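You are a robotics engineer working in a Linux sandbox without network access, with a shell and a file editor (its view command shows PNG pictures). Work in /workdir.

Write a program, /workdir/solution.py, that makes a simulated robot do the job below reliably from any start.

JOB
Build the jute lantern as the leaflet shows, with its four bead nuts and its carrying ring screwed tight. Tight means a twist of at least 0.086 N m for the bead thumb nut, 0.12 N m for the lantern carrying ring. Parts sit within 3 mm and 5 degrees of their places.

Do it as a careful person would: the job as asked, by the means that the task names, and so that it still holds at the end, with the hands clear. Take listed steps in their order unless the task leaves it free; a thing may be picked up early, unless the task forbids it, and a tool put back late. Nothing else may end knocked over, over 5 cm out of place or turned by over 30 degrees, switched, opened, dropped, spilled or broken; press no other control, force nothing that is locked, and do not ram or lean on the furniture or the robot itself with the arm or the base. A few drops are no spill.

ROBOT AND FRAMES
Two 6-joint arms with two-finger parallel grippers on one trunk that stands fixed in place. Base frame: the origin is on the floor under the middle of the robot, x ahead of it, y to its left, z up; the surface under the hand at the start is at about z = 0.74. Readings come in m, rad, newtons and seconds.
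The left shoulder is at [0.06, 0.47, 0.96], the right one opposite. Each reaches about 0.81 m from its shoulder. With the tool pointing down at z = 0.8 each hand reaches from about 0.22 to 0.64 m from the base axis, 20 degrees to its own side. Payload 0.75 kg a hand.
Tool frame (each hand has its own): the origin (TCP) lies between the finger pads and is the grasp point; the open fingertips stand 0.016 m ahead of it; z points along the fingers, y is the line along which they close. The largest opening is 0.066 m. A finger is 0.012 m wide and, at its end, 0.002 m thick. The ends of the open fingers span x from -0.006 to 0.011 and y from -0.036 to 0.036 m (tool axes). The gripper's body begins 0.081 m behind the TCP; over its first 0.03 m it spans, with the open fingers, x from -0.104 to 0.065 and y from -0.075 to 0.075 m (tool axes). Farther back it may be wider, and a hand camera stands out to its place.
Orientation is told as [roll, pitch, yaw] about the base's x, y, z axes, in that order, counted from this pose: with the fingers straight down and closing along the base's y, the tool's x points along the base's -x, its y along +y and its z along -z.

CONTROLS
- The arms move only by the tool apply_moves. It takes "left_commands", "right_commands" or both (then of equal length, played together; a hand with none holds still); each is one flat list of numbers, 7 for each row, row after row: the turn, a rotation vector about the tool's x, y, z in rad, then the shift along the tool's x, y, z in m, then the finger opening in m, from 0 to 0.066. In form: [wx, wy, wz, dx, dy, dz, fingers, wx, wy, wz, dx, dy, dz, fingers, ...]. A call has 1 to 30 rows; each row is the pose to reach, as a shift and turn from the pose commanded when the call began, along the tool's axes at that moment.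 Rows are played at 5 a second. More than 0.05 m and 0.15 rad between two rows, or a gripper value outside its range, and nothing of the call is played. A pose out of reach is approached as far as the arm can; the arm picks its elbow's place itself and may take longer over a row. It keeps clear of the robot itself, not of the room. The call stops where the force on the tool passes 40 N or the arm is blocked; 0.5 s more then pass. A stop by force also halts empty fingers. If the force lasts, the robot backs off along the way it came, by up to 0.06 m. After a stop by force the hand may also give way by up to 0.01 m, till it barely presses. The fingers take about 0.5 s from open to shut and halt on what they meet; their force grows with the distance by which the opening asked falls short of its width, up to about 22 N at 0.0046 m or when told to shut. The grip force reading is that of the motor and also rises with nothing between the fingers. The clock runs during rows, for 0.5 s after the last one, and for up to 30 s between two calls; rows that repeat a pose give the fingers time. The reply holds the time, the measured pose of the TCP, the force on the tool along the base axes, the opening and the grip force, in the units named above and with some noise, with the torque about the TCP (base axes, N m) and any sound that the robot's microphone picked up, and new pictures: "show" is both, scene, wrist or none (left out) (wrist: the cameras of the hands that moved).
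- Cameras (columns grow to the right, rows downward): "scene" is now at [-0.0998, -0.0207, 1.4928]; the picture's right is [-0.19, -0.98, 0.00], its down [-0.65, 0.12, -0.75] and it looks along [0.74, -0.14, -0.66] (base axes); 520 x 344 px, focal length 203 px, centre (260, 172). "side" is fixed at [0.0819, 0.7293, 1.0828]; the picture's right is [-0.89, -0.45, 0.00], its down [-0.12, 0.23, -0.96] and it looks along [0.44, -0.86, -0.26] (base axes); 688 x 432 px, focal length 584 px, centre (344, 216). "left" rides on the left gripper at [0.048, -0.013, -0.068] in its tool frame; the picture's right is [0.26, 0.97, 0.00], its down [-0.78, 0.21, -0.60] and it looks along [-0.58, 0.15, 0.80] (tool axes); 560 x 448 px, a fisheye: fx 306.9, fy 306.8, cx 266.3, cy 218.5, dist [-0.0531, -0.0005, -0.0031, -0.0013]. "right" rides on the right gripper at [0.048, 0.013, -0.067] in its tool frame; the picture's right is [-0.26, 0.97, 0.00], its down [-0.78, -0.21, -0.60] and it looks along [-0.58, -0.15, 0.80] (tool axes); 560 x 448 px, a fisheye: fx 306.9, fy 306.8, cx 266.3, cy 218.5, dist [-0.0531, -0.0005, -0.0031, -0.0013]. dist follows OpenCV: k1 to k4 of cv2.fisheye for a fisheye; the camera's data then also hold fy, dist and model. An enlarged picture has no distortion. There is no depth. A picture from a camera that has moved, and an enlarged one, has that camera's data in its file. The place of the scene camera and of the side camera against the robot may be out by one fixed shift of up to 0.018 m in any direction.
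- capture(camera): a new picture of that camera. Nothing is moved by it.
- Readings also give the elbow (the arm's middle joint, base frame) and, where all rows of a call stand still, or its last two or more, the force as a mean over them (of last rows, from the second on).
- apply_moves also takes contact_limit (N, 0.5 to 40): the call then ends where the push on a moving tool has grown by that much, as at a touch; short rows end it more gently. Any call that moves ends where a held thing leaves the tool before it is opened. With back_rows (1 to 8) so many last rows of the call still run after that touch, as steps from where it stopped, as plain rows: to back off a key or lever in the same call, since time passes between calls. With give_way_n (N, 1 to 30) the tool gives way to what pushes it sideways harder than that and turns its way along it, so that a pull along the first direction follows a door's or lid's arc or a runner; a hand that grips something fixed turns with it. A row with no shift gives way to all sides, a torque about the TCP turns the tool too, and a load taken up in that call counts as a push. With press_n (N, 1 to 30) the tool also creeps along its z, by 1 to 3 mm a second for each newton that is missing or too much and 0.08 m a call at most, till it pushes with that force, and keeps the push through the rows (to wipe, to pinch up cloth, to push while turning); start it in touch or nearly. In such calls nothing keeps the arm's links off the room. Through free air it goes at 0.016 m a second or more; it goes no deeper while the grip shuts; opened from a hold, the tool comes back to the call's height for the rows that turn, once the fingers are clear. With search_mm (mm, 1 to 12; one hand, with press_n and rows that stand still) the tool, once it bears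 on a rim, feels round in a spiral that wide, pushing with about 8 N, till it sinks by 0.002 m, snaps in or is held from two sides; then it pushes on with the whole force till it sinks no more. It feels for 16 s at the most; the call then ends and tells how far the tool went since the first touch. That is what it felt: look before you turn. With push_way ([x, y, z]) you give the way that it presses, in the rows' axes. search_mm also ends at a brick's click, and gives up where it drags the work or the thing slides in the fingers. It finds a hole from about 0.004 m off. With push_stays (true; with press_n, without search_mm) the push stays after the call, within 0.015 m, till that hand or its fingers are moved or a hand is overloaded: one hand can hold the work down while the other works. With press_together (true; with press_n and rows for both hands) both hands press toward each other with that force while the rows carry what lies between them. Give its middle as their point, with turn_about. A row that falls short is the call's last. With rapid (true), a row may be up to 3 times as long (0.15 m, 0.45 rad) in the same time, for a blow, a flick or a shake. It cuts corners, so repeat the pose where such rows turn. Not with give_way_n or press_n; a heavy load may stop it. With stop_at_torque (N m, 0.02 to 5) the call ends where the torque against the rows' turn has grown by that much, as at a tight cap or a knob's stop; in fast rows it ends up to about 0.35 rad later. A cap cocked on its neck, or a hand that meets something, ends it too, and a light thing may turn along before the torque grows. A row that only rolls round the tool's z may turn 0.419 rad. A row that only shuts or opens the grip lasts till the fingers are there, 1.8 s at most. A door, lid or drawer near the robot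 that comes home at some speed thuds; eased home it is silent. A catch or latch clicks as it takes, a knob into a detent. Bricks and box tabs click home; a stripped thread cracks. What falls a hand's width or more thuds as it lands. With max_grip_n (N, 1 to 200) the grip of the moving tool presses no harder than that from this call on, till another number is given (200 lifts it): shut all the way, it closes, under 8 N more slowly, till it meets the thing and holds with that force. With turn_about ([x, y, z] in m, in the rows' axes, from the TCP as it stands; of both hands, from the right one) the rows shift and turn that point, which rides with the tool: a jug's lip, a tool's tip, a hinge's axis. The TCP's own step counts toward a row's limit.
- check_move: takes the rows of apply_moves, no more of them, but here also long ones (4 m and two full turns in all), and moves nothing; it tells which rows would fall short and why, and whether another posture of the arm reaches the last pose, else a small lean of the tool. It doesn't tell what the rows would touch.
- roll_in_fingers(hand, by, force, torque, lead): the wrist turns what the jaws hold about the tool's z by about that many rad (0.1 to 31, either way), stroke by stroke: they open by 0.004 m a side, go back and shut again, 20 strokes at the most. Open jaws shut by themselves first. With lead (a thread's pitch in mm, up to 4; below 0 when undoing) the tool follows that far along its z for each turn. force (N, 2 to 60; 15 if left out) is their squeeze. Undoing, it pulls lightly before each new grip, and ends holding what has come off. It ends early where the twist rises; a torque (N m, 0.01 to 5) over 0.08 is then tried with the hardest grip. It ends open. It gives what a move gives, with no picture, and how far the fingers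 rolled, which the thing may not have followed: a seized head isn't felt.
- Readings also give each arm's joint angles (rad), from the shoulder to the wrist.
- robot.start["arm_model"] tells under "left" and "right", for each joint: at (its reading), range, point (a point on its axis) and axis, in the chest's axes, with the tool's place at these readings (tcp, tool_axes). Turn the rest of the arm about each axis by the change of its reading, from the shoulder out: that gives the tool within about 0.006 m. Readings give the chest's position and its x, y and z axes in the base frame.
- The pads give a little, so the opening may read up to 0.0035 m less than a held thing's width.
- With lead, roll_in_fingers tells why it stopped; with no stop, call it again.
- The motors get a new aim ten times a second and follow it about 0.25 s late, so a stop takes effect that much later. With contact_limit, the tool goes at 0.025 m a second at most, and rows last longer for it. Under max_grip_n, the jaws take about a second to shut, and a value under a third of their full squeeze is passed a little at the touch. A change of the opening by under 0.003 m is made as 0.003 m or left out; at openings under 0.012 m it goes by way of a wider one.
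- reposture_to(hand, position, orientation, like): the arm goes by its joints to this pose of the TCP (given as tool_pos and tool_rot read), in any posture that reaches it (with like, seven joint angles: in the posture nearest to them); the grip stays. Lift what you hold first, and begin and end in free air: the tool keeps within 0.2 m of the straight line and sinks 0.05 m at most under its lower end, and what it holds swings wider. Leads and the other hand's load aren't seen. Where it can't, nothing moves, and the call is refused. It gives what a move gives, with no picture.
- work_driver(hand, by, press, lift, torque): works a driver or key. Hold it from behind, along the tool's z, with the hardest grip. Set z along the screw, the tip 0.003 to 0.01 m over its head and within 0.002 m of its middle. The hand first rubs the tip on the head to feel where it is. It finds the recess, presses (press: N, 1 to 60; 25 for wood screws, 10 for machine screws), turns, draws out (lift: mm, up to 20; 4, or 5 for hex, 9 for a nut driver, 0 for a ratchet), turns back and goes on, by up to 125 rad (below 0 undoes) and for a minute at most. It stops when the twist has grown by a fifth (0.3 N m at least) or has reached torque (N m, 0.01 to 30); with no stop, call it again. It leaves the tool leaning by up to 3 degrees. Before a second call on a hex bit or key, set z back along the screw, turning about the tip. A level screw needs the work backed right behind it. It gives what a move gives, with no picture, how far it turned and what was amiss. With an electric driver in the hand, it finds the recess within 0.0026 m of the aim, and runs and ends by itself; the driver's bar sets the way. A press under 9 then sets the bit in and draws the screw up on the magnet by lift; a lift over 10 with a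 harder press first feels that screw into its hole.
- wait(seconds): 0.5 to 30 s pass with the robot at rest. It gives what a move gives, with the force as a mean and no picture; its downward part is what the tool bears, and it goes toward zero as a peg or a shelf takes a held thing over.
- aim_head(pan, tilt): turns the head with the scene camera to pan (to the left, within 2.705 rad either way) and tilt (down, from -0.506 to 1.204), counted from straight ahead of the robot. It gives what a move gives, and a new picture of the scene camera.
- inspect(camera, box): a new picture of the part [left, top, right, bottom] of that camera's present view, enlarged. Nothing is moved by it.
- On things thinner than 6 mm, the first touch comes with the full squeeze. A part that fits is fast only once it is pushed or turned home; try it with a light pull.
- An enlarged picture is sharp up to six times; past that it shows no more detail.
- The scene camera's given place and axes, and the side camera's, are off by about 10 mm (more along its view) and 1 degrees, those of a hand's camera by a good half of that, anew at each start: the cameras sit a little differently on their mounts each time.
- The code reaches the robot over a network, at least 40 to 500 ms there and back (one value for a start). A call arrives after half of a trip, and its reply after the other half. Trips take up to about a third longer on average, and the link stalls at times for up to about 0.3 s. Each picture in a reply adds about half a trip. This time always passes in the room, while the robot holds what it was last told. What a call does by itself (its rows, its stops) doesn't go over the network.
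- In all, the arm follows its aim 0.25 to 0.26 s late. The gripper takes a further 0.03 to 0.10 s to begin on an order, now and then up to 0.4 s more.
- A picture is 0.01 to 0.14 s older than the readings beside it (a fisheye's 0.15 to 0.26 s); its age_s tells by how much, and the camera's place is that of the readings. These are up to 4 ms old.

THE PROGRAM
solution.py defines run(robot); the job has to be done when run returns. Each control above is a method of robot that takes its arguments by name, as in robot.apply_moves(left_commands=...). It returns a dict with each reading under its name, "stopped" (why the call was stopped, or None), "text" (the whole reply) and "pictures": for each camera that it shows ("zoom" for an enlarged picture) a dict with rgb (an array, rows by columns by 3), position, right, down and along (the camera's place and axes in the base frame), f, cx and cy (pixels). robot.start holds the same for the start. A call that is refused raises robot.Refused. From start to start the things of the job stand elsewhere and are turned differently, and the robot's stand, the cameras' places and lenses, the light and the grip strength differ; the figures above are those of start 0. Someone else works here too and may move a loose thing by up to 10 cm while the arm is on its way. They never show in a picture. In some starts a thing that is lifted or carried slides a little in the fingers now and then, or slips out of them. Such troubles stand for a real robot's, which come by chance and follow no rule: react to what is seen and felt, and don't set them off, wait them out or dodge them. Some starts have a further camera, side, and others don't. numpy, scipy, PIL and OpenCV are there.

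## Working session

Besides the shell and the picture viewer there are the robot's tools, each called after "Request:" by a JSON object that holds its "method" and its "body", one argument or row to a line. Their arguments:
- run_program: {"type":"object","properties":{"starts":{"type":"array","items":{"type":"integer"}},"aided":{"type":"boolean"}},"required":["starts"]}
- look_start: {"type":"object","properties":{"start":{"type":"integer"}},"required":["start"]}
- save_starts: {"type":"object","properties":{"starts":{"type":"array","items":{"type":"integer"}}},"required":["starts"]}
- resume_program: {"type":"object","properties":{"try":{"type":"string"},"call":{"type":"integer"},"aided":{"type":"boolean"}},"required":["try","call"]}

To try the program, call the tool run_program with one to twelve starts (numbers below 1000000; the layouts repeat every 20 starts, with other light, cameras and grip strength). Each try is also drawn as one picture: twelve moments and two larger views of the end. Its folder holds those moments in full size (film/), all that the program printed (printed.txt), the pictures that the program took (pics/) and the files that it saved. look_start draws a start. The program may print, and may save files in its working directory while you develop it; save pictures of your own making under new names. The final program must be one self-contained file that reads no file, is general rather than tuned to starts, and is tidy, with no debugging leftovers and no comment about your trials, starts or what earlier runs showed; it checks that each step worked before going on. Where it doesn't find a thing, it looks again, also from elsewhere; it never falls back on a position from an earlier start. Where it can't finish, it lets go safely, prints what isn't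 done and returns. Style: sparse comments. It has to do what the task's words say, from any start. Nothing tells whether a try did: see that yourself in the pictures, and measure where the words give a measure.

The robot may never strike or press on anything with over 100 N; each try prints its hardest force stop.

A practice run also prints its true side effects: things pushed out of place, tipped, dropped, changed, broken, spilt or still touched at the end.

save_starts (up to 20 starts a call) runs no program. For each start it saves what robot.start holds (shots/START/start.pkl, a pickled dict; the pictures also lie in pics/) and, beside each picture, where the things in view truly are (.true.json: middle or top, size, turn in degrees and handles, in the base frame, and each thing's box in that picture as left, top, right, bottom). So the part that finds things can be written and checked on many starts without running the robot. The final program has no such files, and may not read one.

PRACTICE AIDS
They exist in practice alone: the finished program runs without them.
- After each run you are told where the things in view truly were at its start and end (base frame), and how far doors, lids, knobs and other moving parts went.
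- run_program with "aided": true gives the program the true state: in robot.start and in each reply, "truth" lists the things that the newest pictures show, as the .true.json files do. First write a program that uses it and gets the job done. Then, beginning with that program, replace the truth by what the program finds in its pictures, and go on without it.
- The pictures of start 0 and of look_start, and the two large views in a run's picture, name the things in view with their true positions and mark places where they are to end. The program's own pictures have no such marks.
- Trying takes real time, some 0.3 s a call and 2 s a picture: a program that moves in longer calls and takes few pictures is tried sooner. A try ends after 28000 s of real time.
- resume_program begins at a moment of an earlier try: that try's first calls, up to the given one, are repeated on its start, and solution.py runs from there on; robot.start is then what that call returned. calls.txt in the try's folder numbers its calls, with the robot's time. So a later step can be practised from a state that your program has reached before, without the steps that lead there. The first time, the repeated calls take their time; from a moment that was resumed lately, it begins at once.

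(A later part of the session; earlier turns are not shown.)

```bash
cd /workdir && cat src/i_find.py src/e_cell.py
```

```text
# ---------------------------------------------------------------- finding things

class Finder(Worker):
    def __init__(self, robot):
        super().__init__(robot)
        self.surveys, self.overviews, self.last_seen = [], [], {}

    def find_kit(self):
        """Finds the teal mat in the head camera and measures the base on it."""
        for pan in (0, 0.5, -0.5, 1.0, -1.0):
            picture = self.robot.aim_head(pan=pan, tilt=0.86)['pictures']['scene']
            kit = mat_pose(picture)
            if kit is None:
                continue
            middle = kit[:3, 3] - picture['position']
            picture = self.robot.aim_head(pan=float(np.arctan2(middle[1], middle[0])), tilt=0.86)['pictures']['scene']
            if self.settle_on(picture, mat_pose(picture)):
                return
        raise Trouble('the mat with the kit is nowhere in sight')

    def settle_on(self, picture, kit):
        if kit is None:
            return False
        self.stand_at(inv(kit))
        camera = Body('scene', inv(kit) @ given_pose(picture), cov=spread(0.6, 0.6, 9, 9))
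        self.lock_on(View(picture, camera))
        self.head.saw(camera)
        self.look([self.head], spots=[(vec(0, y, 0.03), 0.13) for y in (-0.28, 0, 0.28)])
        self.stand_at(self.head.pose.T @ inv(given_pose(picture)))
        return self.quality > 0.4

    def overview(self):
        self.look([self.head], spots=[(vec(-0.06, y, 0.02), 0.23) for y in (-0.24, 0.24)])
        return self.views

    def find_leaflet(self, views):
        """Finds the leaflet's white lower edge on the table behind the mat."""
        best = 0.5
        for yaw in np.arange(-16, 17) * DEG:
            points = np.c_[tuple(grid(np.arange(0.13, 0.27, 0.003), np.arange(-0.35, 0.35, 0.005), [-9 * MM]))] @ rot_z(yaw).T
            white = 0
            for view in views:
                tone = tones(view.sample(points))
                white = np.maximum(white, (tone[:, 0] > -0.6) & (np.abs(tone[:, 1:]).max(1) < 0.15))
            white = white.reshape(-1, 140).astype(np.float32)
            edge = cv2.blur(white[3:] * (1 - white[:-3]), (85, 1), borderType=cv2.BORDER_CONSTANT)
            if edge.max() > best:
                best, self.leaflet.T = edge.max(), at(*points[140 * 3 + edge.argmax(), :2], 0, yaw)

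    def loose(self, kind=None):
        held = [arm.held for arm in self.arms]
        return [part for part in self.parts if part not in self.built + held and kind in (None, part.name)]

    def missing(self):
        return [kind for kind, count in KIT.items() if sum(part.name == kind for part in self.parts) < count]

    def survey(self, eye, views):
        """Forgets the loose parts that the views show gone or show better, and takes in the missing ones that they show."""
        self.surveys = [Survey(view, self.bench, self.things()[1:]) for view in views]
        for part in self.loose():
            others = [thing for thing in self.things()[1:] if thing is not part]
            shown, filled = max(survey.match(part, survey.open(others))[2:] for survey in self.surveys)
            if shown > 0.5 and (filled < 0.5 or part.shown < min(shown - 0.1, 0.7)):
                note('GONE', part.name, part.p / MM, shown, filled)
                self.forget(part)
        for kind in self.missing():
            while kind in self.missing() and self.discover(kind, eye):
                pass

    def scan(self):
        for arm in self.arms:
            self.park(arm)
        self.survey(self.head, self.overview())
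        self.overviews = self.surveys

    def forget(self, part):
        self.parts.remove(part)
        self.last_seen[part.name] = part.p

    def discover(self, kind, eye):
        shape, things = self.shapes[kind], self.things()[1:]
        spots = [([(survey.match(Body(kind, T, shape), survey.open(things))[0], T)], survey)
                 for holder in HOLDERS.get(kind, []) for T in [at(*vec(*holder) * MM)] for survey in self.surveys]
        if max([poses[0][0] for poses, _ in spots], default=0) < 0.45:
            spots += [(poses, survey) for survey in self.surveys for poses in survey.search(kind, shape, things)]
        least = 0.45 if kind == 'ring' else 0.36
        for poses, survey in sorted(spots, key=lambda spot: -max(map(first, spot[0])))[:3]:
            trials = [Body(kind, T, shape) for rating, T in poses if rating > max(least, 0.7 * max(map(first, poses)))]
            if not trials:
                break
            views = eye.close_up(survey.view.camera, *self.spot(trials[0])) or [survey.view]
            share, part = max([(self.study(trial, views, 3), trial) for trial in trials], key=first)
            rating, _, part.shown, _ = survey.match(part, survey.open(things))
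            note('FOUND', kind, share, rating, part.shown, pose_text(part.T))
            if share > 0.45 and rating > least:
                if kind == 'panel':
                    part.label = 'rosette' if self.redness(part, views[0]) > 0.1 else 'lattice'
                self.parts.append(part)
                return True
        return False

    def peer(self, point, radius, skip=()):
        """Surveys the surroundings of the point from above with a hand's camera; returns each camera's closest view."""
        for arm in sorted(self.arms, key=lambda arm: norm(arm.frames(HOME)[0][:3, 3] - point)):
            self.park(self.other(arm))
            q = self.viewpoint(arm, point, radius, lambda heading, rise, far: 2 * (rise - 1.15) ** 2 + 3 * far, skip, near=0.19)
            if q is not None:
                self.travel(arm, q, OPEN)
                self.look([arm, self.head], spots=[(point, 1.6 * radius)])
                self.survey(arm, self.views[:1])
                return list({view.camera: view for view in self.views}.values())
        return []

    def hunt(self, wanted):
        """Looks into what the head camera cannot see, until wanted() is true."""
        points = np.c_[tuple(grid(np.arange(-0.21, 0.22, 0.02), np.arange(-0.48, 0.49, 0.02), [0.01]))]
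        unseen = clearance(np.c_[points, 0 * points[:, 0]][:, None], self.things()[1:], 0.02) > 0.01
        off_mat = norm(points - np.clip(points, (-0.19, -0.39, 0), (0.13, 0.39, 1)), axis=1)
        hope = np.exp(-off_mat / 0.04) + sum(2 * np.exp(-norm(points - p, axis=1) / 0.07) for p in self.last_seen.values())
        nearby = np.exp(-np.sum((points[:, None] - points) ** 2, -1) / 0.04 ** 2)
        for _ in range(14):
            for survey in self.surveys:
                unseen &= ~survey.bare(points, self.things()[1:])
            if wanted() or not unseen.any():
                break
            k = np.argmax(nearby @ (unseen * hope) * unseen)
            unseen &= nearby[k] < 0.5
            note('HUNT', points[k] / MM, self.missing())
            self.peer(points[k], 0.03)

    def examine(self, part):
        """Finds the part anew from close by, and returns it as two cameras see it."""
        middle = carry(part.T, part.shape.middle)
        if part.name not in HOLDERS:
            part.shown = 0
        views = self.peer(middle, part.shape.radius, [part])
        for part in self.loose(part.name):
            if norm(carry(part.T, part.shape.middle) - middle) < max(part.shape.radius, 0.015):
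                if views:
                    self.study(part, views, 3)
                note('EXAMINED', part.name, pose_text(part.T))
                return part
        raise Trouble(f'the {part.name} is not where it was')

    def study(self, part, views, doubt):
        """Tries the ways in which the part may be turned and keeps the one that the views bear out best."""
        things, shape = [thing for thing in self.things() if thing is not part], part.shape
        middle, ray = carry(part.T, shape.middle), unit(part.p - views[0].camera.p)
        uneven = np.ptp(ground(1.4 * carry(part.T, shape.corners) - 0.4 * middle)) > 0 and (ground(middle) < 0 or part.name in ('ring', 'nut'))
        level = lean_of(part.T) < 0.1 and not uneven and part.name != 'nut'
        surveys = [Survey(view, self.bench, things[1:] + [part]) for view in views if part.name == 'ring']
        trials = []
        for aspect in ASPECTS.get(part.name, [EYE]):
            R = part.T[:3, :3] @ aspect
            rise = carry(resting(shape, R, middle) - resting(shape, part.T[:3, :3], middle), shape.middle)[2]
            trial = Body(part.name, frame(R, middle - R @ shape.middle + ray * rise / min(ray[2], -0.3)), shape)
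            trial.cov = spread(1 if level else 12 if uneven or part.name == 'nut' else 3, 8, doubt, 0.7)
            trial.cov[3:, 3:] += np.outer(ray, ray) * ((7 if uneven else 0.5) * MM) ** 2
            share, _ = fit(views, things + [trial], [trial], [trial], starts=32, rounds=5, spacing=4)[trial]
            looks = [survey.match(trial, survey.open(things[1:]))[0] for survey in surveys] or [hollows_shown(view, trial, things) for view in views]
            trials.append((share + 0.7 * np.mean(looks), share, trial))
        _, share, best = max(trials, key=first)
        part.T, part.cov = best.T, best.cov
        return share

    def redness(self, part, view):
        points = np.c_[tuple(grid([0], np.linspace(-20, 20, 15), np.linspace(30, 70, 15)))] * MM
        return np.mean(tones(view.sample(carry(part.T, points)))[:, 1] > 0.55)


def hollows_shown(view, part, things):
    """How well the dark spots on the part agree with its holes and grooves (a correlation)."""
    corners = view.project(carry(part.T, part.shape.corners))
    pixels = np.c_[tuple(grid(*np.linspace(corners.min(0), corners.max(0), 80).T))]
    _, owner, paint, rise = cast(view.camera.p, view.rays(pixels), [part] + things)
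    own = (owner == 0) & view.lens.shows(pixels) & ((rise > 0.7) | (part.name != 'post'))
    hollow = np.isin(paint[own], [PAINT['hollow'], PAINT['bore']])
    if not 3 < hollow.sum() < len(hollow):
        return 0
    dark = -tones(cv2.remap(view.rgb, pixels[None, own].astype(np.float32), None, cv2.INTER_LINEAR))[0, :, 0]
    return np.corrcoef(hollow, np.maximum(dark, np.median(dark)))[0, 1]


def mat_pose(picture):
    """The kit's frame in the robot's, roughly, from the teal that the picture shows at the height of the table."""
    view = View(picture, Body('scene', given_pose(picture)))
    tone = tones(view.level(1))
    teal = (tone[..., 1] < -0.17) & (tone[..., 2] < -0.03)
    points = view.on_level(np.argwhere(teal)[:, ::-1], 0.75)
    cells = ((points[:, :2] + 1) / 0.01).astype(int)
    near = np.all((cells >= 0) & (cells < 200), axis=1)
    plan = np.zeros((200, 200), np.uint8)
    plan[tuple(cells[near].T)] = 1
    _, labels = cv2.connectedComponents(cv2.dilate(cv2.morphologyEx(plan, cv2.MORPH_OPEN, np.ones((2, 2))), np.ones((7, 7))))
    labels = labels[tuple(cells[near].T)]
    if np.count_nonzero(labels) < 500:
        return None
    points = points[near][labels == np.bincount(labels[labels > 0]).argmax()]
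    yaws = np.arange(-45, 45, 0.5) * DEG
    ends = np.percentile(points @ rot_z(yaws), [0.2, 99.8], axis=1)
    k = np.prod((ends[1] - ends[0])[:, :2], axis=1).argmin()
    return frame(rot_z(yaws[k])) @ at(*(ends[:, k].mean(0) - vec(DIM['mat_x0'] + DIM['mat_x1'], 0, 0) * MM / 2))

# ---------------------------------------------------------------- the workplace: routes and looks

HOME = vec(0.1, -0.6, 1.95, 0, 1.6, 0)


def grid(*axes):
    return [a.ravel() for a in np.meshgrid(*axes, indexing='ij')]


def found_share(result):
    return sum(share * count for share, count in result) / max(sum(count for _, count in result), 1)


class Cell:
    """Everything is kept in the kit's frame, whose origin lies on the mat under the middle of the lantern's base."""

    def __init__(self, robot):
        self.robot, self.head = robot, Head(robot)
        self.arms = [Arm(robot, 'right'), Arm(robot, 'left')]
        self.shapes = {name: make(DIM) for name, make in MAKERS.items()}
        self.bench = Body('bench', frame(), self.shapes['bench'])
        self.base = Body('base', frame(), self.shapes['base'], spread(0.01, 0.2, 0.3, 0.02))
        self.landmarks, self.parts, self.built = [self.bench, self.base], [], self.base.riders
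        self.leaflet = Body('leaflet', at(0.16, 0, 0), make_leaflet())
        self.trunk = Body('trunk', frame(), make_blocks([((-300, -620, 0), (185, 620, 845)), ((-200, -120, 0), (20, 120, 1600))]))

    def stand_at(self, T):
        """Sets where the robot's own frame lies, as far as the head camera tells."""
        self.trunk.T = T
        for arm in self.arms:
            arm.footing = T
            arm.calibrate()

    def other(self, arm):
        return self.arms[1 - self.arms.index(arm)]

    def things(self):
        return self.landmarks + self.parts + [self.leaflet] + self.arms[0].bodies() + self.arms[1].bodies()

    def obstacles(self, arm, skip=(), with_other=True):
        things = [thing for thing in self.landmarks + self.parts if thing not in skip and thing is not arm.held]
        return things + [self.leaflet, self.trunk] + (self.other(arm).bodies() if with_other else [])

    def route(self, arm, goal, gap, wide):
        """A joint path that keeps clear of all things, timed by how much room it has; None if there is none."""
        def away(q):
            return norm((q[:, None] - ends) * LEVERS, axis=2)

        def room(q):
            widest = gaps + (gaps.max() - gaps) * np.clip(away(q) / 0.03 - 1, 0, 1)
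            return clearance(arm.hull(q, widest.min(1), load), things, 0.045)

        def spare(q):
            return room(q) - np.minimum(tight - 0.3 * np.abs(tight) - MM + 7 * wide * away(q), wide).min(1)

        ends, gaps = np.array([arm.q, goal]), np.maximum(vec(arm.gap, gap), arm.opening if arm.held else 0)
        load, things = arm.load(), self.obstacles(arm)
        tight, random = room(ends), np.random.default_rng(1)
        nodes = [ends, [HOME]]
        for q, T in zip(ends, arm.hand(ends)):
            back, up = grid([0, 0.04, 0.09, 0.15], [0, 0.03, 0.07, 0.13, 0.2])
            nodes.append(arm.solve(shifted(T, np.outer(up, UP) - np.outer(back, T[:3, 2])))[1:])
            lift, fold = grid([0.07, 0.15, 0.3], [0, 0.2, 0.5])
            nodes.append(q + np.outer(lift, [0, -1, 0, 0, 0.7, 0]) + np.outer(fold, [0, -0.7, 1, 0, -0.3, 0]))
        nodes = np.concatenate(nodes)
        pairs, mix = nodes[random.integers(len(nodes), size=(2, 50))], random.random((50, 6))
        nodes = np.r_[nodes, pairs[0] * mix + pairs[1] * (1 - mix) + random.normal(size=(50, 6)) * 0.1]
        nodes = np.r_[ends, nodes[2:][leeway(nodes[2:]) > 0]]
        nodes = nodes[np.r_[True, True, spare(nodes[2:]) > 0]]
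        cost, checked = norm((nodes[:, None] - nodes) * LEVERS, axis=2) + 0.03, set()
        while len(checked) < 500:
            far, before = dijkstra(cost, indices=0, return_predecessors=True)
            if not np.isfinite(far[1]):
                break
            way = [1]
            while way[0]:
                way.insert(0, before[way[0]])
            for edge in zip(way, way[1:]):
                if edge not in checked:
                    checked.add(edge)
                    if spare(resampled(nodes[list(edge)], 0.015)).min() < 0:
                        cost[edge] = cost[edge[::-1]] = np.inf
                        cost[edge, :] += 0.004
                        break
            else:
                path = resampled(nodes[way], 0.01)
                left = np.linspace(0.01 * len(path), 0, len(path))
                pace = np.clip(np.minimum(0.9 * room(path), 0.012 + 0.5 * left), 0.008, 0.04)
                times = np.r_[0, np.cumsum(norm(np.diff(path, axis=0) * LEVERS, axis=1) / pace[1:])]
                marks = np.linspace(0, times[-1], int(times[-1]) + 2)[1:]
                return np.stack([np.interp(marks, times, column) for column in path.T], 1)

    def travel(self, arm, goal, gap=None, rest=3):
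        """Goes there by a free way, and changes the opening once the fingers are in the clear."""
        gap = arm.gap if gap is None else gap
        for wide in (0.022, 0.011, 0.005):
            path = self.route(arm, goal, gap, wide)
            if path is not None:
                gone = norm((path - arm.q) * LEVERS, axis=1)
                return arm.play(path, rest=rest, gap=np.where(np.maximum.accumulate(gone) < min(0.06, gone[-1] / 2), arm.gap, gap))
        raise Trouble(f'the {arm.name} arm finds no free way')

    def park(self, arm):
        if np.abs(arm.q - HOME).max() > 0.1:
            self.travel(arm, HOME, rest=0)

    def in_sight(self, eye, points, things):
        """The share of the points that nothing hides from there."""
        distance = norm(points - eye, axis=1)
        return np.mean(cast(eye, unit(points - eye), things)[0] > distance)

    def viewpoint(self, arm, target, radius, wish, skip=(), near=0.14):
        """Joint angles from which the hand's camera sees the target; wish rates heading, elevation and distance."""
        heading, rise, far = grid(np.arange(-180, 180, 15) * DEG, vec(12, 22, 34, 47, 60, 72) * DEG, near + vec(0, 0.05, 0.11, 0.18, 0.27, 0.38))
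        R = pointing(heading, np.pi / 2 - rise - 0.9)
        eyes = target - far[:, None] * np.c_[np.cos(heading) * np.cos(rise), np.sin(heading) * np.cos(rise), -np.sin(rise)]
        q = arm.solve(frame(R, eyes - R @ arm.mount.p))
        cost = wish(heading, rise, far) + 0.5 * norm((q - arm.q) * LEVERS, axis=1) + np.where(leeway(q) > 0.03, 0, np.inf)
        best = np.argsort(cost)[:min(np.isfinite(cost).sum(), 120)]
        if len(best):
            best = best[clearance(arm.hull(q[best], arm.opening, arm.load()), self.obstacles(arm), 0.04) > 0.03][:40]
        points = target + radius * np.r_[circle(8), [UP]]
        things = self.obstacles(arm, skip)
        cost = [cost[k] + 2 * (1 - self.in_sight(eyes[k], points, things)) for k in best]
        return q[best[np.argmin(cost)]] if len(best) else None

    def lock_on(self, view):
        """Finds a camera's pose from a rough guess, trying other guesses until the picture agrees."""
        camera, random, trials = view.camera, np.random.default_rng(2), []
        guess, cov = camera.T, camera.cov
        for n in range(14):
            camera.T, camera.cov = nudged(guess, random.multivariate_normal(np.zeros(6), cov) * (n > 0)), 2 * cov
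            result = fit([view], self.things(), [camera], self.landmarks + self.parts, starts=64, rounds=6)
            trials.append((found_share(result.values()), camera.T, camera.cov))
            if trials[-1][0] > 0.55:
                break
        share, T, sure = max(trials, key=first)
        note('LOCK', camera.name, len(trials), share)
        camera.T, camera.cov = (T, 9 * sure + spread(0.15, 0.15, 0.8, 0.8)) if share > 0.42 else (guess, cov)
        return share > 0.42

    def look(self, eyes, subjects=(), spots=(), starts=12):
        """Measures the cameras' and the subjects' poses; returns how much of each subject's outline was found."""
        things, views, cameras, locked = self.things(), [], [eye.camera() for eye in eyes], True
        for eye, camera in zip(eyes, cameras):
            if eye is not self.head:
                views.append(eye.whole(camera))
                if np.trace(camera.cov[3:, 3:]) > (4 * MM) ** 2:
                    locked &= self.lock_on(views[-1])
            for point, radius in spots:
                views += eye.close_up(camera, point, radius)
        self.base.cov = self.base.cov + spread(0.005, 0.02, 0.04, 0.01)
        known = self.landmarks + [part for part in self.built if part not in subjects]
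        result = fit(views, things, [*cameras, self.base, *subjects], [*known, *subjects], starts=starts)
        self.views, self.quality = views, found_share([result[thing] for thing in known]) * locked
        if self.quality > 0.3:
            for eye, camera in zip(eyes, cameras):
                eye.saw(camera)
        for arm in self.arms:
            if arm.held in subjects:
                arm.take(arm.held)
        return [result[subject] for subject in subjects]

    def jostled(self):
        """The base has some play in its cradle, and may have used it; it lies flat unless it is clearly tipped."""
        if lean_of(self.base.T) < 1.2 * DEG:
            move = at(*self.base.p[:2], 0, yaw_of(self.base.T)) @ inv(self.base.T)
            for body in [self.base, *self.built]:
                body.T = move @ body.T
        self.base.cov = spread(0.02, 0.5, 0.7, 0.04)

    def find_base(self):
        self.base.cov = spread(1.5, 1.5, 2.5, 1.5)
        self.look([self.head], spots=[(0.06 * UP, 0.12)], starts=48)
        self.jostled()

    def find_mount(self, arm):
        """Places the hand's camera against the fingers that it sees."""
        fingers = [Body('finger', at(0, way * arm.opening / 2, 0), shape) for way, shape in zip((1, -1), arm.shapes)]
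        trial = Body(arm.name, arm.mount.T, cov=arm.mount.cov)
        result = fit([arm.whole(trial)], fingers, [trial], starts=64, rounds=6)
        if found_share(result.values()) > 0.6:
            arm.mount.T, arm.mount.cov = trial.T, 4 * trial.cov + spread(0.1, 0.1, 0.2, 0.2)
            arm.calibrate()
        return found_share(result.values())
```

```bash
cd /workdir && cat src/d_arm.py src/a_geom.py; cat dev/harness.py; cat tools/build.py
```

```text
# ---------------------------------------------------------------- the arms

SHOULDER, UPPER_ARM, FOREARM, TOOL = vec(0.06, -0.47, 0.96), vec(0.0597, 0, 0.3), 0.3, 0.1997
JOINT_LOW, JOINT_HIGH = vec(-2.6, -1.6, 0.42, -2.9, 0.15, -2.95), vec(2.6, 1.18, 2.9, 2.9, 2.12, 2.95)
LEVERS = vec(0.75, 0.75, 0.5, 0.25, 0.25, 0.2)
TOOL_DOWN = np.diag([-1.0, 1.0, -1.0])
OPEN = 0.066
# Spread of the joints' zero points, of the arm's footing and of the tool's seat, which the cameras then measure.
ARM_DOUBT = np.r_[vec(1, 1, 1, 2.5, 2.5, 2.5, 0.8, 0.8, 1.5) * DEG, [15 * MM] * 3, [0.5 * DEG] * 3, [1.2 * MM] * 3]


def pointing(heading, tilt, lean=0.0):
    """Tool axes with the fingers tilted from straight down toward the heading and closing across it."""
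    return rot_z(heading) @ rot_x(lean) @ rot_y(np.pi - tilt)


def links(side, q):
    """Frames of the upper arm, the forearm and the tool in the robot's frame."""
    q = np.moveaxis(q, -1, 0)
    upper = frame(rot_z(side * q[0]) @ rot_y(q[1]), SHOULDER * [1, side, 1])
    fore = upper @ frame(rot_y(q[2]) @ rot_z(side * q[3]), UPPER_ARM)
    R = rot_y(q[4]) @ rot_z(side * q[5])
    return upper, fore, fore @ frame(R, UP * FOREARM + R[..., 2] * TOOL)


def joints_at(side, T):
    x, y, z = np.moveaxis(T[..., :3, 3] - TOOL * T[..., :3, 2] - SHOULDER * [1, side, 1], -1, 0)
    upper, crook, heading = norm(UPPER_ARM), np.arctan2(UPPER_ARM[0], UPPER_ARM[2]), np.arctan2(y, x)
    bend = np.arccos(np.clip((x * x + y * y + z * z - upper ** 2 - FOREARM ** 2) / (2 * upper * FOREARM), -1, 1))
    rise = np.arctan2(np.hypot(x, y), z) - np.arctan2(FOREARM * np.sin(bend), upper + FOREARM * np.cos(bend))
    M = rot_y(-rise - bend) @ rot_z(-heading) @ T[..., :3, :3]
    return np.stack([side * heading, rise - crook, bend + crook, side * np.arctan2(M[..., 1, 2], M[..., 0, 2]),
                     np.arccos(np.clip(M[..., 2, 2], -1, 1)), side * np.arctan2(M[..., 2, 1], -M[..., 2, 0])], -1)


def leeway(q):
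    """How far the joints are from their nearest limit; below zero where the pose is out of reach."""
    return np.minimum(q - JOINT_LOW, JOINT_HIGH - q).min(-1)


def resampled(path, step):
    """The joint path in rows no longer than step (metres at the hand)."""
    lengths = np.r_[0, np.cumsum(norm(np.diff(path, axis=0) * LEVERS, axis=1))]
    marks = np.linspace(0, lengths[-1], int(lengths[-1] / step) + 2)
    return np.stack([np.interp(marks, lengths, column) for column in np.transpose(path)], 1)


class Eye:
    def __init__(self, robot, name):
        self.robot, self.name, self.lens = robot, name, Lens(robot.start['pictures'][name])

    def whole(self, camera):
        return View(self.robot.capture(camera=self.name)['pictures'][self.name], camera)

    def close_up(self, camera, point, radius):
        """An enlarged view round the point, if the camera has it in sight."""
        local, size = carry(inv(camera.T), point[None]), self.lens.size
        middle = self.lens.project(local)
        half = np.maximum(size / size.min() * radius * self.lens.f / norm(local), size / 12)
        if local[0, 2] < 0 or not self.lens.shows(middle)[0] or half[0] > 0.3 * size[0]:
            return []
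        middle = np.clip(middle[0], half, size - half)
        reply = self.robot.inspect(camera=self.name, box=np.r_[middle - half, middle + half].tolist())
        return [View(reply['pictures']['zoom'], camera)]


class Head(Eye):
    def __init__(self, robot):
        super().__init__(robot, 'scene')
        self.pose = None

    def camera(self):
        return Body(self.name, self.pose.T, cov=self.pose.cov + spread(0.005, 0.005, 0.05, 0.05))

    def saw(self, camera):
        self.pose = camera


class Arm(Eye):
    def __init__(self, robot, name):
        super().__init__(robot, name)
        self.side = 1 if name == 'right' else -1
        self.footing, self.lag = frame(), np.zeros((3, 6))
        self.start_afresh()
        self.held, self.grip, self.hold, self.gap = None, None, None, OPEN
        self.read(robot.start)
        self.command = self.q
        self.given_mount = inv(links(self.side, self.q)[2]) @ given_pose(robot.start['pictures'][name])
        self.mount = Body(name, self.given_mount, cov=spread(0.7, 0.7, 4.5, 6))
        self.spheres = hand_spheres(self.side)
        self.shapes = [make_finger(1), make_finger(-1), make_blocks(palm_boxes(self.side)),
                       make_blocks([((-30, -30, -25), (30, 30, 300))]), make_blocks([((-30, -35, 0), (85, 35, 330))])]

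    def start_afresh(self):
        self.errors, self.doubt, self.sights = np.zeros(18), np.diag(ARM_DOUBT ** 2), []
        self.calibrate()

    def read(self, reply):
        R = Rotation.from_euler('xyz', reply[self.name + '_tool_rot']).as_matrix() @ TOOL_DOWN
        self.q = joints_at(self.side, frame(R, reply[self.name + '_tool_pos']))
        self.opening, self.moment = reply[self.name + '_finger_gap'], vec(*reply[self.name + '_moment'])
        if self.held:
            self.held.T = self.hand() @ self.grip

    def frames(self, q):
        upper, fore, tool = links(self.side, q + self.errors[:6])
        return self.base @ upper, self.base @ fore, self.base @ tool @ self.seat

    def hand(self, q=None):
        return self.frames(self.q if q is None else q)[2]

    def solve(self, T):
        return joints_at(self.side, inv(self.base) @ T @ inv(self.seat)) - self.errors[:6]

    def bodies(self, q=None, gap=None):
        upper, fore, hand = self.frames(self.q if q is None else q)
        half = (self.opening if gap is None else gap) / 2
        poses = [hand @ at(0, half, 0), hand @ at(0, -half, 0), hand, fore, upper]
        return [Body(self.name, T, shape) for T, shape in zip(poses, self.shapes)]

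    def hull(self, q, gap, load=None):
        """Spheres that cover the forearm, the hand and its load at each of these joint angles."""
        _, fore, hand = self.frames(q)
        rows = self.spheres if load is None else np.r_[self.spheres, np.insert(load, 4, 0, 1)]
        points = carry(hand, rows[:, :3]) + (hand[:, :3, 1] * np.reshape(gap, (-1, 1)))[:, None] * rows[:, 4:]
        points = np.concatenate([points, carry(fore, np.outer(np.linspace(0, FOREARM, 9), UP))], 1)
        return np.concatenate([points, np.broadcast_to(np.r_[rows[:, 3], [0.045] * 9][:, None], (*points.shape[:2], 1))], 2)

    def load(self):
        if self.held:
            return np.c_[carry(self.grip, self.held.shape.spheres[:, :3]), self.held.shape.spheres[:, 3]]

    def take(self, part):
        self.held, self.grip = part, inv(self.hand()) @ part.T

    def camera_at(self, errors, q):
        base, seat = nudged(frame(), errors[6:12]) @ self.footing, nudged(frame(), errors[12:])
        return base @ links(self.side, q + errors[:6])[2] @ seat @ self.mount.T

    def sensitivity(self, q):
        now = self.camera_at(self.errors, q)
        return now, np.stack([twist_between(now, self.camera_at(self.errors + step, q)) for step in np.eye(18) * 1e-5], -1) / 1e-5

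    def camera(self):
        T, J = self.sensitivity(self.q)
        return Body(self.name, T, cov=J @ self.doubt @ J.T + spread(0.12, 0.12, 0.6, 0.6))

    def saw(self, camera):
        self.sights.append((self.q, camera.T, camera.cov))
        self.calibrate()

    def calibrate(self):
        """Fits the arm's errors to where its camera was seen to be, trusting recent and nearby sights most."""
        if self.sights:
            q, seen, cov = (np.array(column) for column in zip(*self.sights[-60:]))
            remote = np.minimum(norm((q - q[-1]) * LEVERS, axis=1) / 0.1 + 0.15 * np.arange(len(q))[::-1], 1)
            weights = np.linalg.inv(2 * cov + spread(0.1, 0.1, 0.5, 0.5) * (0.01 + remote ** 2)[:, None, None])
            for _ in range(4):
                now, J = self.sensitivity(q)
                miss = twist_between(now, seen)
                W = weights / (1 + np.einsum('ni,nij,nj->n', miss, weights, miss) / 200)[:, None, None]
                self.doubt = np.linalg.inv(np.einsum('nia,nij,njb->ab', J, W, J) + np.diag(ARM_DOUBT ** -2))
                self.errors = self.errors + self.doubt @ (np.einsum('nia,nij,nj->a', J, W, miss) - self.errors / ARM_DOUBT ** 2)
        self.base, self.seat = nudged(frame(), self.errors[6:12]) @ self.footing, nudged(frame(), self.errors[12:])

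    def trail(self, q, way):
        """By how much friction and weight keep each joint off its command when it moves this way (-1, 0 or 1)."""
        weight = 2.35e-3 * (6.8 * np.sin(q[1] + 0.2) + 4.05 * np.sin(q[1] + q[2]) + 0.3)
        middle = vec(-0.7e-3, 6.5e-3 + weight, 7e-3, 0, 1.5e-3, 0)
        half = vec(2.7e-3, 3.5e-3 + abs(weight), 7e-3, 3e-3, 4.5e-3, 3e-3)
        low, high = middle - half + self.lag[1], middle + half + self.lag[-1]
        return (low + high) / 2 - way * (high - low) / 2

    def send(self, commands, gap, **options):
        poses = links(self.side, np.r_[[self.command], commands])[2]
        steps = twist_between(poses[:-1], poses[1:])
        counts = np.maximum(norm(steps[:, :3], axis=1) / 0.145, norm(steps[:, 3:], axis=1) / 0.048).astype(int) + 1
        commands = np.concatenate([np.linspace(a, b, n + 1)[1:] for a, b, n in zip([self.command, *commands], commands, counts)])
        gaps = np.repeat(gap + 0 * counts, counts)
        for row in range(0, len(commands), 30):
            some, gap = commands[row:row + 30], gaps[row:row + 30]
            poses = inv(links(self.side, self.command)[2]) @ links(self.side, some)[2]
            rows = np.c_[turn_vector(poses[:, :3, :3]), poses[:, :3, 3], gap]
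            reply = self.robot.apply_moves(**{self.name + '_commands': rows.ravel().tolist()}, **options)
            self.command, self.gap = some[-1], gap[-1]
            self.read(reply)
            if reply['stopped']:
                if 'now the measured' in reply['stopped']:
                    self.command = self.q
                raise Stopped(f'the {self.name} arm was {reply["stopped"]}')

    def play(self, path, free=True, rest=0, gap=None, **options):
        """Runs through the joint path, commanding each joint ahead by what its friction holds it back."""
        steps = np.diff(np.r_[[self.q], path], axis=0)
        moving = np.abs(steps).sum(0) > vec(0.3, 0.3, 0.5, 1.5, 1.2, 1.5) * 1e-3
        ways = np.sign(steps) * moving
        commands = [q - self.trail(q, way) for q, way in zip(path, ways)]
        gap = self.gap if gap is None else np.pad(gap, (1, rest), 'edge')
        self.send(np.array([self.q - self.trail(self.q, 0.7 * ways[0])] + commands + commands[-1:] * rest), gap, **options)
        if free:
            for j, way in enumerate(ways[-1].astype(int)):
                if way and np.all(ways[-3:, j] == way):
                    miss = np.clip(self.q[j] - path[-1][j], -6e-3, 6e-3)
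                    self.lag[way, j] = np.clip(self.lag[way, j] + 0.3 * miss, -0.015, 0.015)

    def slide(self, goal, step=0.012, free=True, rest=0, partly=False):
        """Moves the hand along a straight line; with partly, as far as the arm can."""
        start = self.hand()
        twist = twist_between(start, goal)
        count = int(max(norm(twist[3:]), 0.15 * norm(twist[:3])) / step) + 1
        path = self.solve(between(start, goal, np.arange(1, count + 1) / count))
        fine = np.minimum.accumulate((leeway(path) > -0.09) & (np.abs(np.diff(np.r_[[self.q], path], axis=0)).max(1) < 0.8))
        if not (fine[-1] or partly):
            raise Trouble(f'the {self.name} arm does not reach that far')
        if fine[0]:
            self.play(path[fine], free, rest)

    def set_gap(self, gap, rest=0, **options):
        self.send(np.array([self.command] * (1 + rest)), float(np.clip(gap, 0, OPEN)), **options)

    def sync(self, q):
        """Goes there by the joints, which also makes the commanded pose known."""
        T = links(self.side, q)[2]
        reply = self.robot.reposture_to(hand=self.name, position=T[:3, 3].tolist(), like=np.insert(q, 2, 0).tolist(),
                                        orientation=Rotation.from_matrix(T[:3, :3] @ TOOL_DOWN).as_euler('xyz').tolist())
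        self.command = q
        self.read(reply)
"""Builds the jute lantern: finds the kit, plans tilted grasps, and seats each part under the cameras."""
import copy
import itertools
from functools import partial

import cv2
import numpy as np
from scipy.sparse.csgraph import dijkstra
from scipy.spatial import ConvexHull
from scipy.spatial.transform import Rotation

MM = 1e-3
DEG = np.pi / 180
UP = np.array([0.0, 0.0, 1.0])
EYE = np.eye(3)
norm = np.linalg.norm


class Trouble(Exception):
    """A step did not work out."""


class Stopped(Trouble):
    """The robot ended a move early."""


# ---------------------------------------------------------------- geometry

def vec(*values):
    return np.array(values, float)


def first(items):
    return items[0]


def unit(v):
    return v / np.maximum(norm(v, axis=-1, keepdims=True), 1e-12)


def wrap(angle, period=2 * np.pi):
    return (angle + period / 2) % period - period / 2


def axis_turn(angle, i, j):
    angle = np.asarray(angle, float)
    R = np.zeros(angle.shape + (3, 3))
    R[..., 3 - i - j, 3 - i - j] = 1
    R[..., i, i] = R[..., j, j] = np.cos(angle)
    R[..., j, i] = np.sin(angle)
    R[..., i, j] = -R[..., j, i]
    return R


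def rot_x(angle):
    return axis_turn(angle, 1, 2)


def rot_y(angle):
    return axis_turn(angle, 2, 0)


def rot_z(angle):
    return axis_turn(angle, 0, 1)


def turn(w):
    return Rotation.from_rotvec(w).as_matrix()


def turn_vector(R):
    return Rotation.from_matrix(R.reshape(-1, 3, 3)).as_rotvec().reshape(R.shape[:-1])


def shortest_turn(a, b):
    axis = np.cross(a, b)
    if norm(axis) < 1e-9:
        return EYE if a @ b > 0 else turn(np.pi * unit(np.cross(a, [0.3, 0.5, 0.8])))
    return turn(unit(axis) * np.arctan2(norm(axis), a @ b))


def frame(R=EYE, p=(0.0, 0.0, 0.0)):
    R, p = np.asarray(R, float), np.asarray(p, float)
    T = np.zeros(np.broadcast_shapes(R.shape[:-2], p.shape[:-1]) + (4, 4))
    T[..., :3, :3] = R
    T[..., :3, 3] = p
    T[..., 3, 3] = 1
    return T


def at(x, y, z, yaw=0.0):
    return frame(rot_z(yaw), (x, y, z))


def inv(T):
    R = np.swapaxes(T[..., :3, :3], -1, -2)
    return frame(R, -(R @ T[..., :3, 3:])[..., 0])


def carry(T, points):
    return points @ np.swapaxes(T[..., :3, :3], -1, -2) + (T[..., None, :3, 3] if np.ndim(points) > 1 else T[:3, 3])


def shifted(T, step):
    return frame(T[..., :3, :3], T[..., :3, 3] + step)


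def nudged(T, twist):
    return frame(turn(twist[:3]) @ T[:3, :3], T[:3, 3] + twist[3:])


def squared(T):
    u, _, v = np.linalg.svd(T[:3, :3])
    return frame(u @ v, T[:3, 3])


def twist_between(A, B):
    return np.concatenate([turn_vector(B[..., :3, :3] @ np.swapaxes(A[..., :3, :3], -1, -2)), (B - A)[..., :3, 3]], -1)


def between(A, B, shares):
    twist = np.outer(shares, twist_between(A, B))
    return frame(turn(twist[:, :3]) @ A[:3, :3], A[:3, 3] + twist[:, 3:])


def turned_about(T, R, point):
    return frame(R, point - R @ point) @ T


def spread(lean, yaw, side, height):
    return np.diag(vec(lean * DEG, lean * DEG, yaw * DEG, side * MM, side * MM, height * MM) ** 2)


def lean_of(T):
    return float(np.arccos(np.clip(T[2, 2], -1, 1)))


def yaw_of(T):
    return float(np.arctan2(T[1, 0] - T[0, 1], T[0, 0] + T[1, 1]))


def circle(n, phase=0.0):
    a = (np.arange(n) + phase) * 2 * np.pi / n
    return np.c_[np.cos(a), np.sin(a), np.zeros(n)]

exec(open('/workdir/dev/plan1.py').read().split("if __name__")[0].replace('Cell(R)','Builder(R)'))
import traceback
cv2.setNumThreads(1)
START=int(os.getcwd().split('start')[-1].split('_')[0]) if 'start' in os.getcwd() else 0
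LOG=open('log.txt','w',buffering=1) if 'runs' in os.getcwd() else sys.stdout
STATE=dict(calls=0,t=0,looks=0)
U=np.r_[[DEG]*3,[MM]*3]
def log(*a):
    print(f'[{STATE["calls"]} {STATE["t"]:.0f}s]',*[f'{x:.2f}' if isinstance(x,(float,np.floating)) else x for x in a],file=LOG)
def note(*a):
    log(*a)
    if a[0]=='TROUBLE' and 'ValueError' in a[1] or 'LinAlg' in str(a[-1]): traceback.print_exc(file=LOG)
SERVO=[]
_send=Arm.send
def send(self,commands,gap,**o):
    q,c=self.q,self.command
    try: _send(self,commands,gap,**o)
    finally: SERVO.append((STATE['calls'],self.name,q,c,commands[-6:],len(commands),self.q,self.lag.copy(),gap,sys._getframe(2).f_code.co_name,sys._getframe(3).f_code.co_name))
Arm.send=send
class Spy:
    def __init__(s,robot): s.r=robot; s.start=robot.start; s.Refused=robot.Refused; s.last=robot.start
    def __getattr__(s,k):
        f=getattr(s.r,k)
        def g(**kw):
            r=f(**kw); STATE['calls']+=1
            if 'time_s' in r: STATE['t']=r['time_s']
            if 'left_tool_pos' in r: s.last=r
            if r.get('stopped'): log('STOPPED',r['stopped'])
            for line in r.get('text','').split('\n'):
                if k not in('capture','inspect','aim_head') and not line.startswith(('left','right','time_s','chest','head','stopped')) and line.strip(): log('TEXT',line[:200])
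            return r
        return g
def pose_text(T): return f'p{T[:3,3]/MM} lean{np.r_[T[:2,2]/DEG]} yaw{yaw_of(T)/DEG:.1f}'
_look=Cell.look
def look(self,eyes,subjects=(),*a,**k):
    before=[e.camera().T for e in eyes]; was=[s.T for s in subjects]; t=time.process_time()
    r=_look(self,eyes,subjects,*a,**k); STATE['looks']+=1; n=STATE['looks']
    log(f'look{n}',f'q={self.quality:.2f}',*[f'{e.name[0]}{twist_between(T,e.camera().T)/U}' for e,T in zip(eyes,before)],'base',twist_between(frame(),self.base.T)[2:5]/U[2:5],f'{time.process_time()-t:.1f}s')
    for s,T,x in zip(subjects,was,r): log('   ',s.name,f'{x[0]:.2f}/{x[1]}',pose_text(s.T),'d',twist_between(T,s.T)/U)
    if self.views:
        os.makedirs('looks',exist_ok=True); W=self.things()
        sheet([overlay(v,W,self.landmarks+self.built+list(subjects),spacing=9) for v in self.views],f'looks/{n:03d}.jpg',min(3,len(self.views)))
    return r
Cell.look=look
def true_start(w):
    for a in w.arms: a.sync(HOME)
    B=trueB(START)
    pic=w.robot.aim_head(pan=float(np.arctan2(B[1],B[0]+.1)),tilt=0.86)['pictures']['scene']
    w.stand_at(at(*-B)); w.parts=true_parts(w,START)
    cam=Body('scene',shifted(given_pose(pic),-B),cov=spread(1,1,15,15))
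    fit([View(pic,cam)],w.things(),[cam],w.landmarks+w.parts,starts=64,rounds=6); cam.cov=cam.cov*9+spread(.1,.1,1,1); w.head.pose=cam
    w.look([w.head],spots=[(vec(0,y,.03),.13) for y in(-.28,0,.28)])
    w.stand_at(w.head.pose.T@inv(given_pose(pic)))
    log('footing',twist_between(at(*-B),w.trunk.T)/U)
def tune(w,a):
    w.tune(a); log(a.name,'errors',a.errors/np.r_[[DEG]*9,[MM]*3,[DEG]*3,[MM]*3],'mount',twist_between(a.given_mount,a.mount.T)/U)
def P(w,kind): return [p for p in w.parts if p.name==kind]
def guarded(go):
    def run(robot):
        try: go(Spy(robot))
        except Exception: traceback.print_exc(file=LOG); print(traceback.format_exc()[-200:])
        pickle.dump(SERVO,open('servo.pkl','wb')); print('calls',STATE['calls'],'robot s',STATE['t'],'cpu',round(time.process_time()),'MB',__import__('resource').getrusage(0).ru_maxrss//1024)
    return run

def state(w,a): r=w.robot.last; return f"gap {r[a.name+'_finger_gap']*1e3:.1f} F {r[a.name+'_finger_force']} f {np.array(r[a.name+'_ft_force'])} m {np.array(r[a.name+'_moment'])}"
def checkpoint(w,name):
    r=w.robot; views=w.views,w.surveys,w.overviews; w.views=None; w.surveys=w.overviews=[]; objs=[w,w.head,*w.arms]
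    for o in objs: o.robot=None
    import types
    def dump(o):
        if isinstance(o,(Body,Eye,Cell)): return o
    sh={id(s):k for k,s in w.shapes.items()}
    class Pk(pickle.Pickler):
        def persistent_id(self,o):
            if isinstance(o,Shape) and id(o) in sh: return ('shape',sh[id(o)])
            if isinstance(o,type) and o.__name__ in globals() and globals()[o.__name__] is o and o.__module__ not in('numpy',): return ('class',o.__name__)
    g=w.grips; w.grips=None; m=w.mishaps; w.mishaps=None
    Pk(open(f'ck_{name}_{STATE["calls"]}_{STATE["t"]:.1f}.pkl','wb')).dump((w,dict(STATE))); w.grips=g; w.mishaps=m; w.views,w.surveys,w.overviews=views
    for o in objs: o.robot=r
    log('CHECKPOINT',name)
def restore(robot):
    t=robot.start['time_s']
    if t<1: return None,None
    f=[f for f in sorted(glob.glob(f'/workdir/runs/*_start{START}*/ck_*_*_*.pkl')) if abs(float(f[:-4].split('_')[-1])-t)<.35][-1]; log('restore',f,t)
    S={k:m(DIM) for k,m in MAKERS.items()}
    class Un(pickle.Unpickler):
        def persistent_load(self,p): return S[p[1]] if p[0]=='shape' else globals()[p[1]]
    w,st=Un(open(f,'rb')).load(); STATE.update(st); w.grips=make_grips(w.shapes); w.mishaps=(Trouble,robot.Refused,ValueError); w.done=getattr(w,'done',[])
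    for o in (w,w.head,*w.arms): o.robot=robot
    return w,os.path.basename(f).split('_')[1]
"""Concatenates src/*.py into one clean file: python3 tools/build.py OUT"""
import ast,glob,sys
text=''.join(open(f).read() for f in sorted(glob.glob('/workdir/src/*.py')))
drop=set()
for node in ast.walk(ast.parse(text)):
    if isinstance(node,ast.Expr) and isinstance(node.value,ast.Call) and getattr(node.value.func,'id','')=='note': drop|=set(range(node.lineno,node.end_lineno+1))
out=''.join(l for n,l in enumerate(text.splitlines(True),1) if n not in drop)
out=out.replace('\n\n# ----','\n\n\n# ----').replace('\n\n\n\n# ----','\n\n\n# ----')
compile(out,'solution.py','exec'); open(sys.argv[1],'w').write(out); print(out.count('\n'),'lines')
```

```bash
cd /workdir && ls runs | tail -20; grep -nE "ARC|shut|turn |STROKE|TROUBLE|STOPPED|TEXT|FINAL|   ring" runs/020_start64/log.txt | cut -c1-230 | tail -60
```

```text
016_start69
016_start70
016_start73
016_start76
016_start77
017_start62
017_start64
017_start68
017_start69
017_start70
017_start71
017_start72
017_start74
017_start75
017_start76
017_start77
017_start81
018_start64
019_start64
020_start64
121:[574 983s]    turn -484.00 twist -0.05 False gap 4.1 F 13.9 f [ -8.1 -11.4  -3.7] m [ 0.12 -0.13  0.11] lag [  4.48   4.71 -31.9   -4.63  19.68  10.42]
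123:[579 990s]     ring 0.76/133 p[ -0.86  -0.54 190.25] lean[0.24 0.09] yaw-37.4 d [-0.08  0.19 -0.74 -0.15 -0.02  0.48]
124:[579 990s] STROKE turns 3.14 height 3.53 tight False felt 0 over 0.00
125:[580 993s] shut gap 39.0 F 9.6 f [-8.  -6.8 -0.3] m [ 0.15 -0.16  0.01]
126:[581 997s]    turn -484.00 twist -0.10 False gap 39.0 F 9.5 f [ -8.8 -12.3  -3.7] m [ 0.06 -0.09  0.14] lag [  3.85   0.29 -24.48  -3.74  13.81  10.71]
128:[586 1003s]     ring 0.76/100 p[ -0.52  -0.37 189.7 ] lean[ 0.07 -0.02] yaw-125.9 d [ 0.03  0.01  0.28  0.15  0.02 -0.31]
129:[586 1003s] STROKE turns 3.39 height 2.97 tight False felt 0 over 0.00
130:[587 1009s] shut gap 4.5 F 12.8 f [-4.3 -3.3 -0.1] m [-0.17  0.01  0.04]
131:[588 1013s]    turn -484.00 twist -0.05 False gap 4.5 F 12.9 f [ -8.  -11.9  -1.8] m [ 0.23 -0.05  0.13] lag [  2.95  -4.97 -12.42  -0.67   5.9    8.55]
133:[593 1019s]     ring 0.74/132 p[ -0.68  -0.29 189.82] lean[0.24 0.12] yaw143.0 d [-0.12  0.19 -0.68 -0.16 -0.01  0.36]
134:[593 1019s] STROKE turns 3.64 height 3.09 tight False felt 0 over 0.00
135:[596 1025s] shut gap 39.0 F 9.2 f [-0.6 -1.   2.3] m [-0.25  0.07  0.  ]
136:[597 1028s]    turn -484.00 twist -0.10 False gap 39.0 F 9.4 f [ -8.2 -12.3  -1.2] m [ 0.08 -0.02  0.13] lag [  3.52   0.78 -23.49   0.17  12.01  13.79]
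138:[602 1034s]     ring 0.79/115 p[ -0.51  -0.21 189.06] lean[ 0.04 -0.03] yaw55.1 d [ 0.04 -0.01  1.46 -0.09 -0.   -0.51]
139:[602 1034s] STROKE turns 3.89 height 2.33 tight False felt 0 over 0.00
140:[604 1042s] shut gap 4.4 F 12.6 f [-4.  -2.   0.7] m [-0.04 -0.01 -0.02]
141:[605 1045s]    turn -484.00 twist -0.02 False gap 4.4 F 12.9 f [ -8.  -11.9   0.4] m [ 0.22 -0.07  0.1 ] lag [  3.66  -0.61 -20.     0.79  10.57   9.07]
143:[610 1051s]     ring 0.77/134 p[ -0.83  -0.31 189.21] lean[0.22 0.06] yaw-36.7 d [-0.05  0.17 -0.52 -0.3  -0.18  0.41]
144:[610 1051s] STROKE turns 4.14 height 2.49 tight False felt 0 over 0.00
145:[611 1055s] shut gap 39.0 F 9.4 f [-7.6 -6.6  0.3] m [ 0.17 -0.17 -0.03]
146:[612 1059s]    turn -484.00 twist -0.04 False gap 39.0 F 9.9 f [ -8.4 -12.6  -0.6] m [ 0.18 -0.09  0.11] lag [  3.38  -3.05 -15.97  -0.87   7.93  12.44]
148:[617 1065s]     ring 0.77/108 p[ -0.61  -0.35 188.64] lean[ 0.1  -0.02] yaw-126.6 d [ 0.03  0.04 -0.26  0.08 -0.03 -0.33]
149:[617 1065s] STROKE turns 4.39 height 1.92 tight False felt 0 over 0.00
150:[618 1071s] shut gap 4.1 F 13.1 f [-5.6 -4.4 -0.4] m [-0.03 -0.06 -0.02]
151:[619 1076s]    turn -484.00 twist 0.01 False gap 4.1 F 13.1 f [ -7.9 -12.   -0.2] m [ 0.2  -0.15  0.08] lag [  3.35  -3.47 -16.88  -2.44   9.4    8.11]
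153:[624 1082s]     ring 0.75/132 p[ -0.77  -0.23 188.81] lean[0.24 0.11] yaw142.9 d [-0.1   0.19 -0.51 -0.1   0.08  0.41]
154:[624 1082s] STROKE turns 4.64 height 2.09 tight False felt 0 over 0.00
155:[625 1085s] shut gap 39.0 F 9.4 f [-6.  -5.1  0.6] m [-0.09 -0.1  -0.04]
156:[626 1090s]    turn -484.00 twist -0.13 False gap 39.0 F 9.8 f [ -8.5 -12.2  -0.9] m [ 0.03 -0.04  0.15] lag [  5.09  -3.57 -16.08  -6.65   8.63  13.87]
158:[631 1096s]     ring 0.80/111 p[ -0.29  -0.12 188.13] lean[ 0.1  -0.04] yaw54.7 d [ 0.05  0.05  0.99  0.25  0.08 -0.43]
159:[631 1096s] STROKE turns 4.89 height 1.41 tight False felt 0 over 0.00
160:[633 1103s] shut gap 4.1 F 12.8 f [-5.7 -5.2  0.1] m [ 0.02 -0.02 -0.02]
161:[634 1107s]    turn -484.00 twist -0.06 False gap 4.1 F 13.0 f [ -8.3 -11.8  -0.8] m [ 0.18 -0.11  0.14] lag [  2.77   0.94 -24.35  -1.81  13.75  11.99]
163:[639 1114s]     ring 0.76/132 p[ -0.61  -0.26 188.15] lean[0.21 0.09] yaw-36.4 d [-0.08  0.16 -0.29 -0.34 -0.19  0.27]
164:[639 1114s] STROKE turns 5.14 height 1.43 tight False felt 0 over 0.00
165:[640 1117s] shut gap 39.0 F 9.7 f [-4.3 -3.4 -0.7] m [-0.02 -0.05  0.01]
166:[641 1121s]    turn -484.00 twist -0.07 False gap 39.0 F 9.8 f [ -7.9 -11.8   0. ] m [ 0.13 -0.05  0.12] lag [  3.43  -0.19 -21.78  -0.1   11.46  10.19]
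168:[646 1127s]     ring 0.77/106 p[ -0.67  -0.1  187.36] lean[ 0.05 -0.04] yaw-126.0 d [ 0.04 -0.01  0.57 -0.16  0.19 -0.55]
169:[646 1127s] STROKE turns 5.39 height 0.64 tight False felt 0 over 0.00
170:[647 1133s] shut gap 4.2 F 13.2 f [-3.6 -4.  -0.8] m [-0.18  0.04  0.02]
171:[648 1136s]    turn -433.88 twist -0.02 False gap 4.2 F 12.1 f [-7.8 -9.2 -0.9] m [ 0.21 -0.05  0.09] lag [  3.77  -1.43 -17.41  -4.01   6.08   9.59]
172:[649 1138s]    turn -473.99 twist -0.03 False gap 4.2 F 13.0 f [ -7.5 -10.6  -1.1] m [ 0.18 -0.15  0.11] lag [ 3.6  -6.19 -8.23 -3.58  0.55 11.29]
173:[650 1139s]    turn -484.00 twist -0.06 False gap 4.2 F 13.3 f [ -8.3 -10.3  -2. ] m [ 0.21 -0.11  0.15] lag [  2.92  -4.41 -11.87  -1.84   4.02   6.97]
175:[655 1146s]     ring 0.75/129 p[ -0.88  -0.17 187.75] lean[0.24 0.11] yaw142.9 d [-0.1   0.19 -0.89 -0.06 -0.09  0.64]
176:[655 1146s] STROKE turns 5.64 height 1.03 tight False felt 0 over 0.25
177:[658 1151s] shut gap 39.0 F 9.8 f [-3.  -4.2  0.1] m [ 0.09 -0.07  0.01]
178:[659 1155s]    turn -434.53 twist -0.05 False gap 39.0 F 9.4 f [-7.4 -8.7 -0.9] m [ 0.11 -0.14  0.08] lag [  2.84  -6.75 -11.92  -1.91   0.12   5.91]
179:[660 1158s]    turn -474.64 twist -0.08 False gap 39.0 F 9.6 f [ -8.3 -11.1  -1.3] m [ 0.13 -0.07  0.13] lag [  1.46  -5.61 -14.95   2.18   4.72   6.65]
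180:[661 1160s]    turn -484.00 twist 0.00 False gap 39.0 F 9.7 f [-3.8 -6.9 -0.4] m [ 0.04 -0.01  0.01] lag [  3.21  -5.86 -13.79  -1.62   4.53   4.79]
182:[666 1166s]     ring 0.79/114 p[ -0.68  -0.16 187.16] lean[ 0.01 -0.01] yaw54.5 d [ 0.02 -0.04  1.16 -0.01  0.02 -0.34]
183:[666 1166s] STROKE turns 5.89 height 0.44 tight False felt 0 over 0.25
184:[669 1174s] shut gap 4.7 F 12.3 f [-2.6 -2.1  0.6] m [ 0.17 -0.13  0.03]
185:[670 1177s]    turn -432.98 twist -0.20 False gap 4.8 F 12.8 f [-6.5 -8.4 -0.8] m [ 0.1  -0.01  0.24] lag [  2.48   2.77 -24.3   -2.14  15.57  19.63]
187:[675 1183s]     ring 0.76/164 p[ -0.63  -0.46 187.47] lean[0.09 0.04] yaw16.8 d [-0.03  0.04  2.37  0.06 -0.32  0.42]
188:[675 1183s] STROKE turns 6.00 height 0.75 tight True felt 1 over 0.36
189:[677 1188s] shut gap 39.0 F 9.6 f [-8.4 -5.1 -0.1] m [-0.04 -0.12 -0.02]
190:[678 1191s]    turn -380.55 twist 0.08 False gap 25.9 F 6.8 f [10.1  8.2  3.4] m [-0.11  0.14 -0.05] lag [  3.87 -44.58   4.4   -5.33  -5.78   3.93]
192:[683 1196s]     ring 0.53/130 p[ -1.1   -0.52 186.85] lean[0.09 0.05] yaw-24.9 d [-0.04  0.04 -1.51 -0.52 -0.15 -0.52]
193:[683 1196s] STROKE turns 6.11 height 0.12 tight False felt 0 over 0.36
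194:[687 1204s] shut gap 20.4 F 7.1 f [ 6.1  5.6 -1.1] m [-0.06  0.14 -0.21]
```

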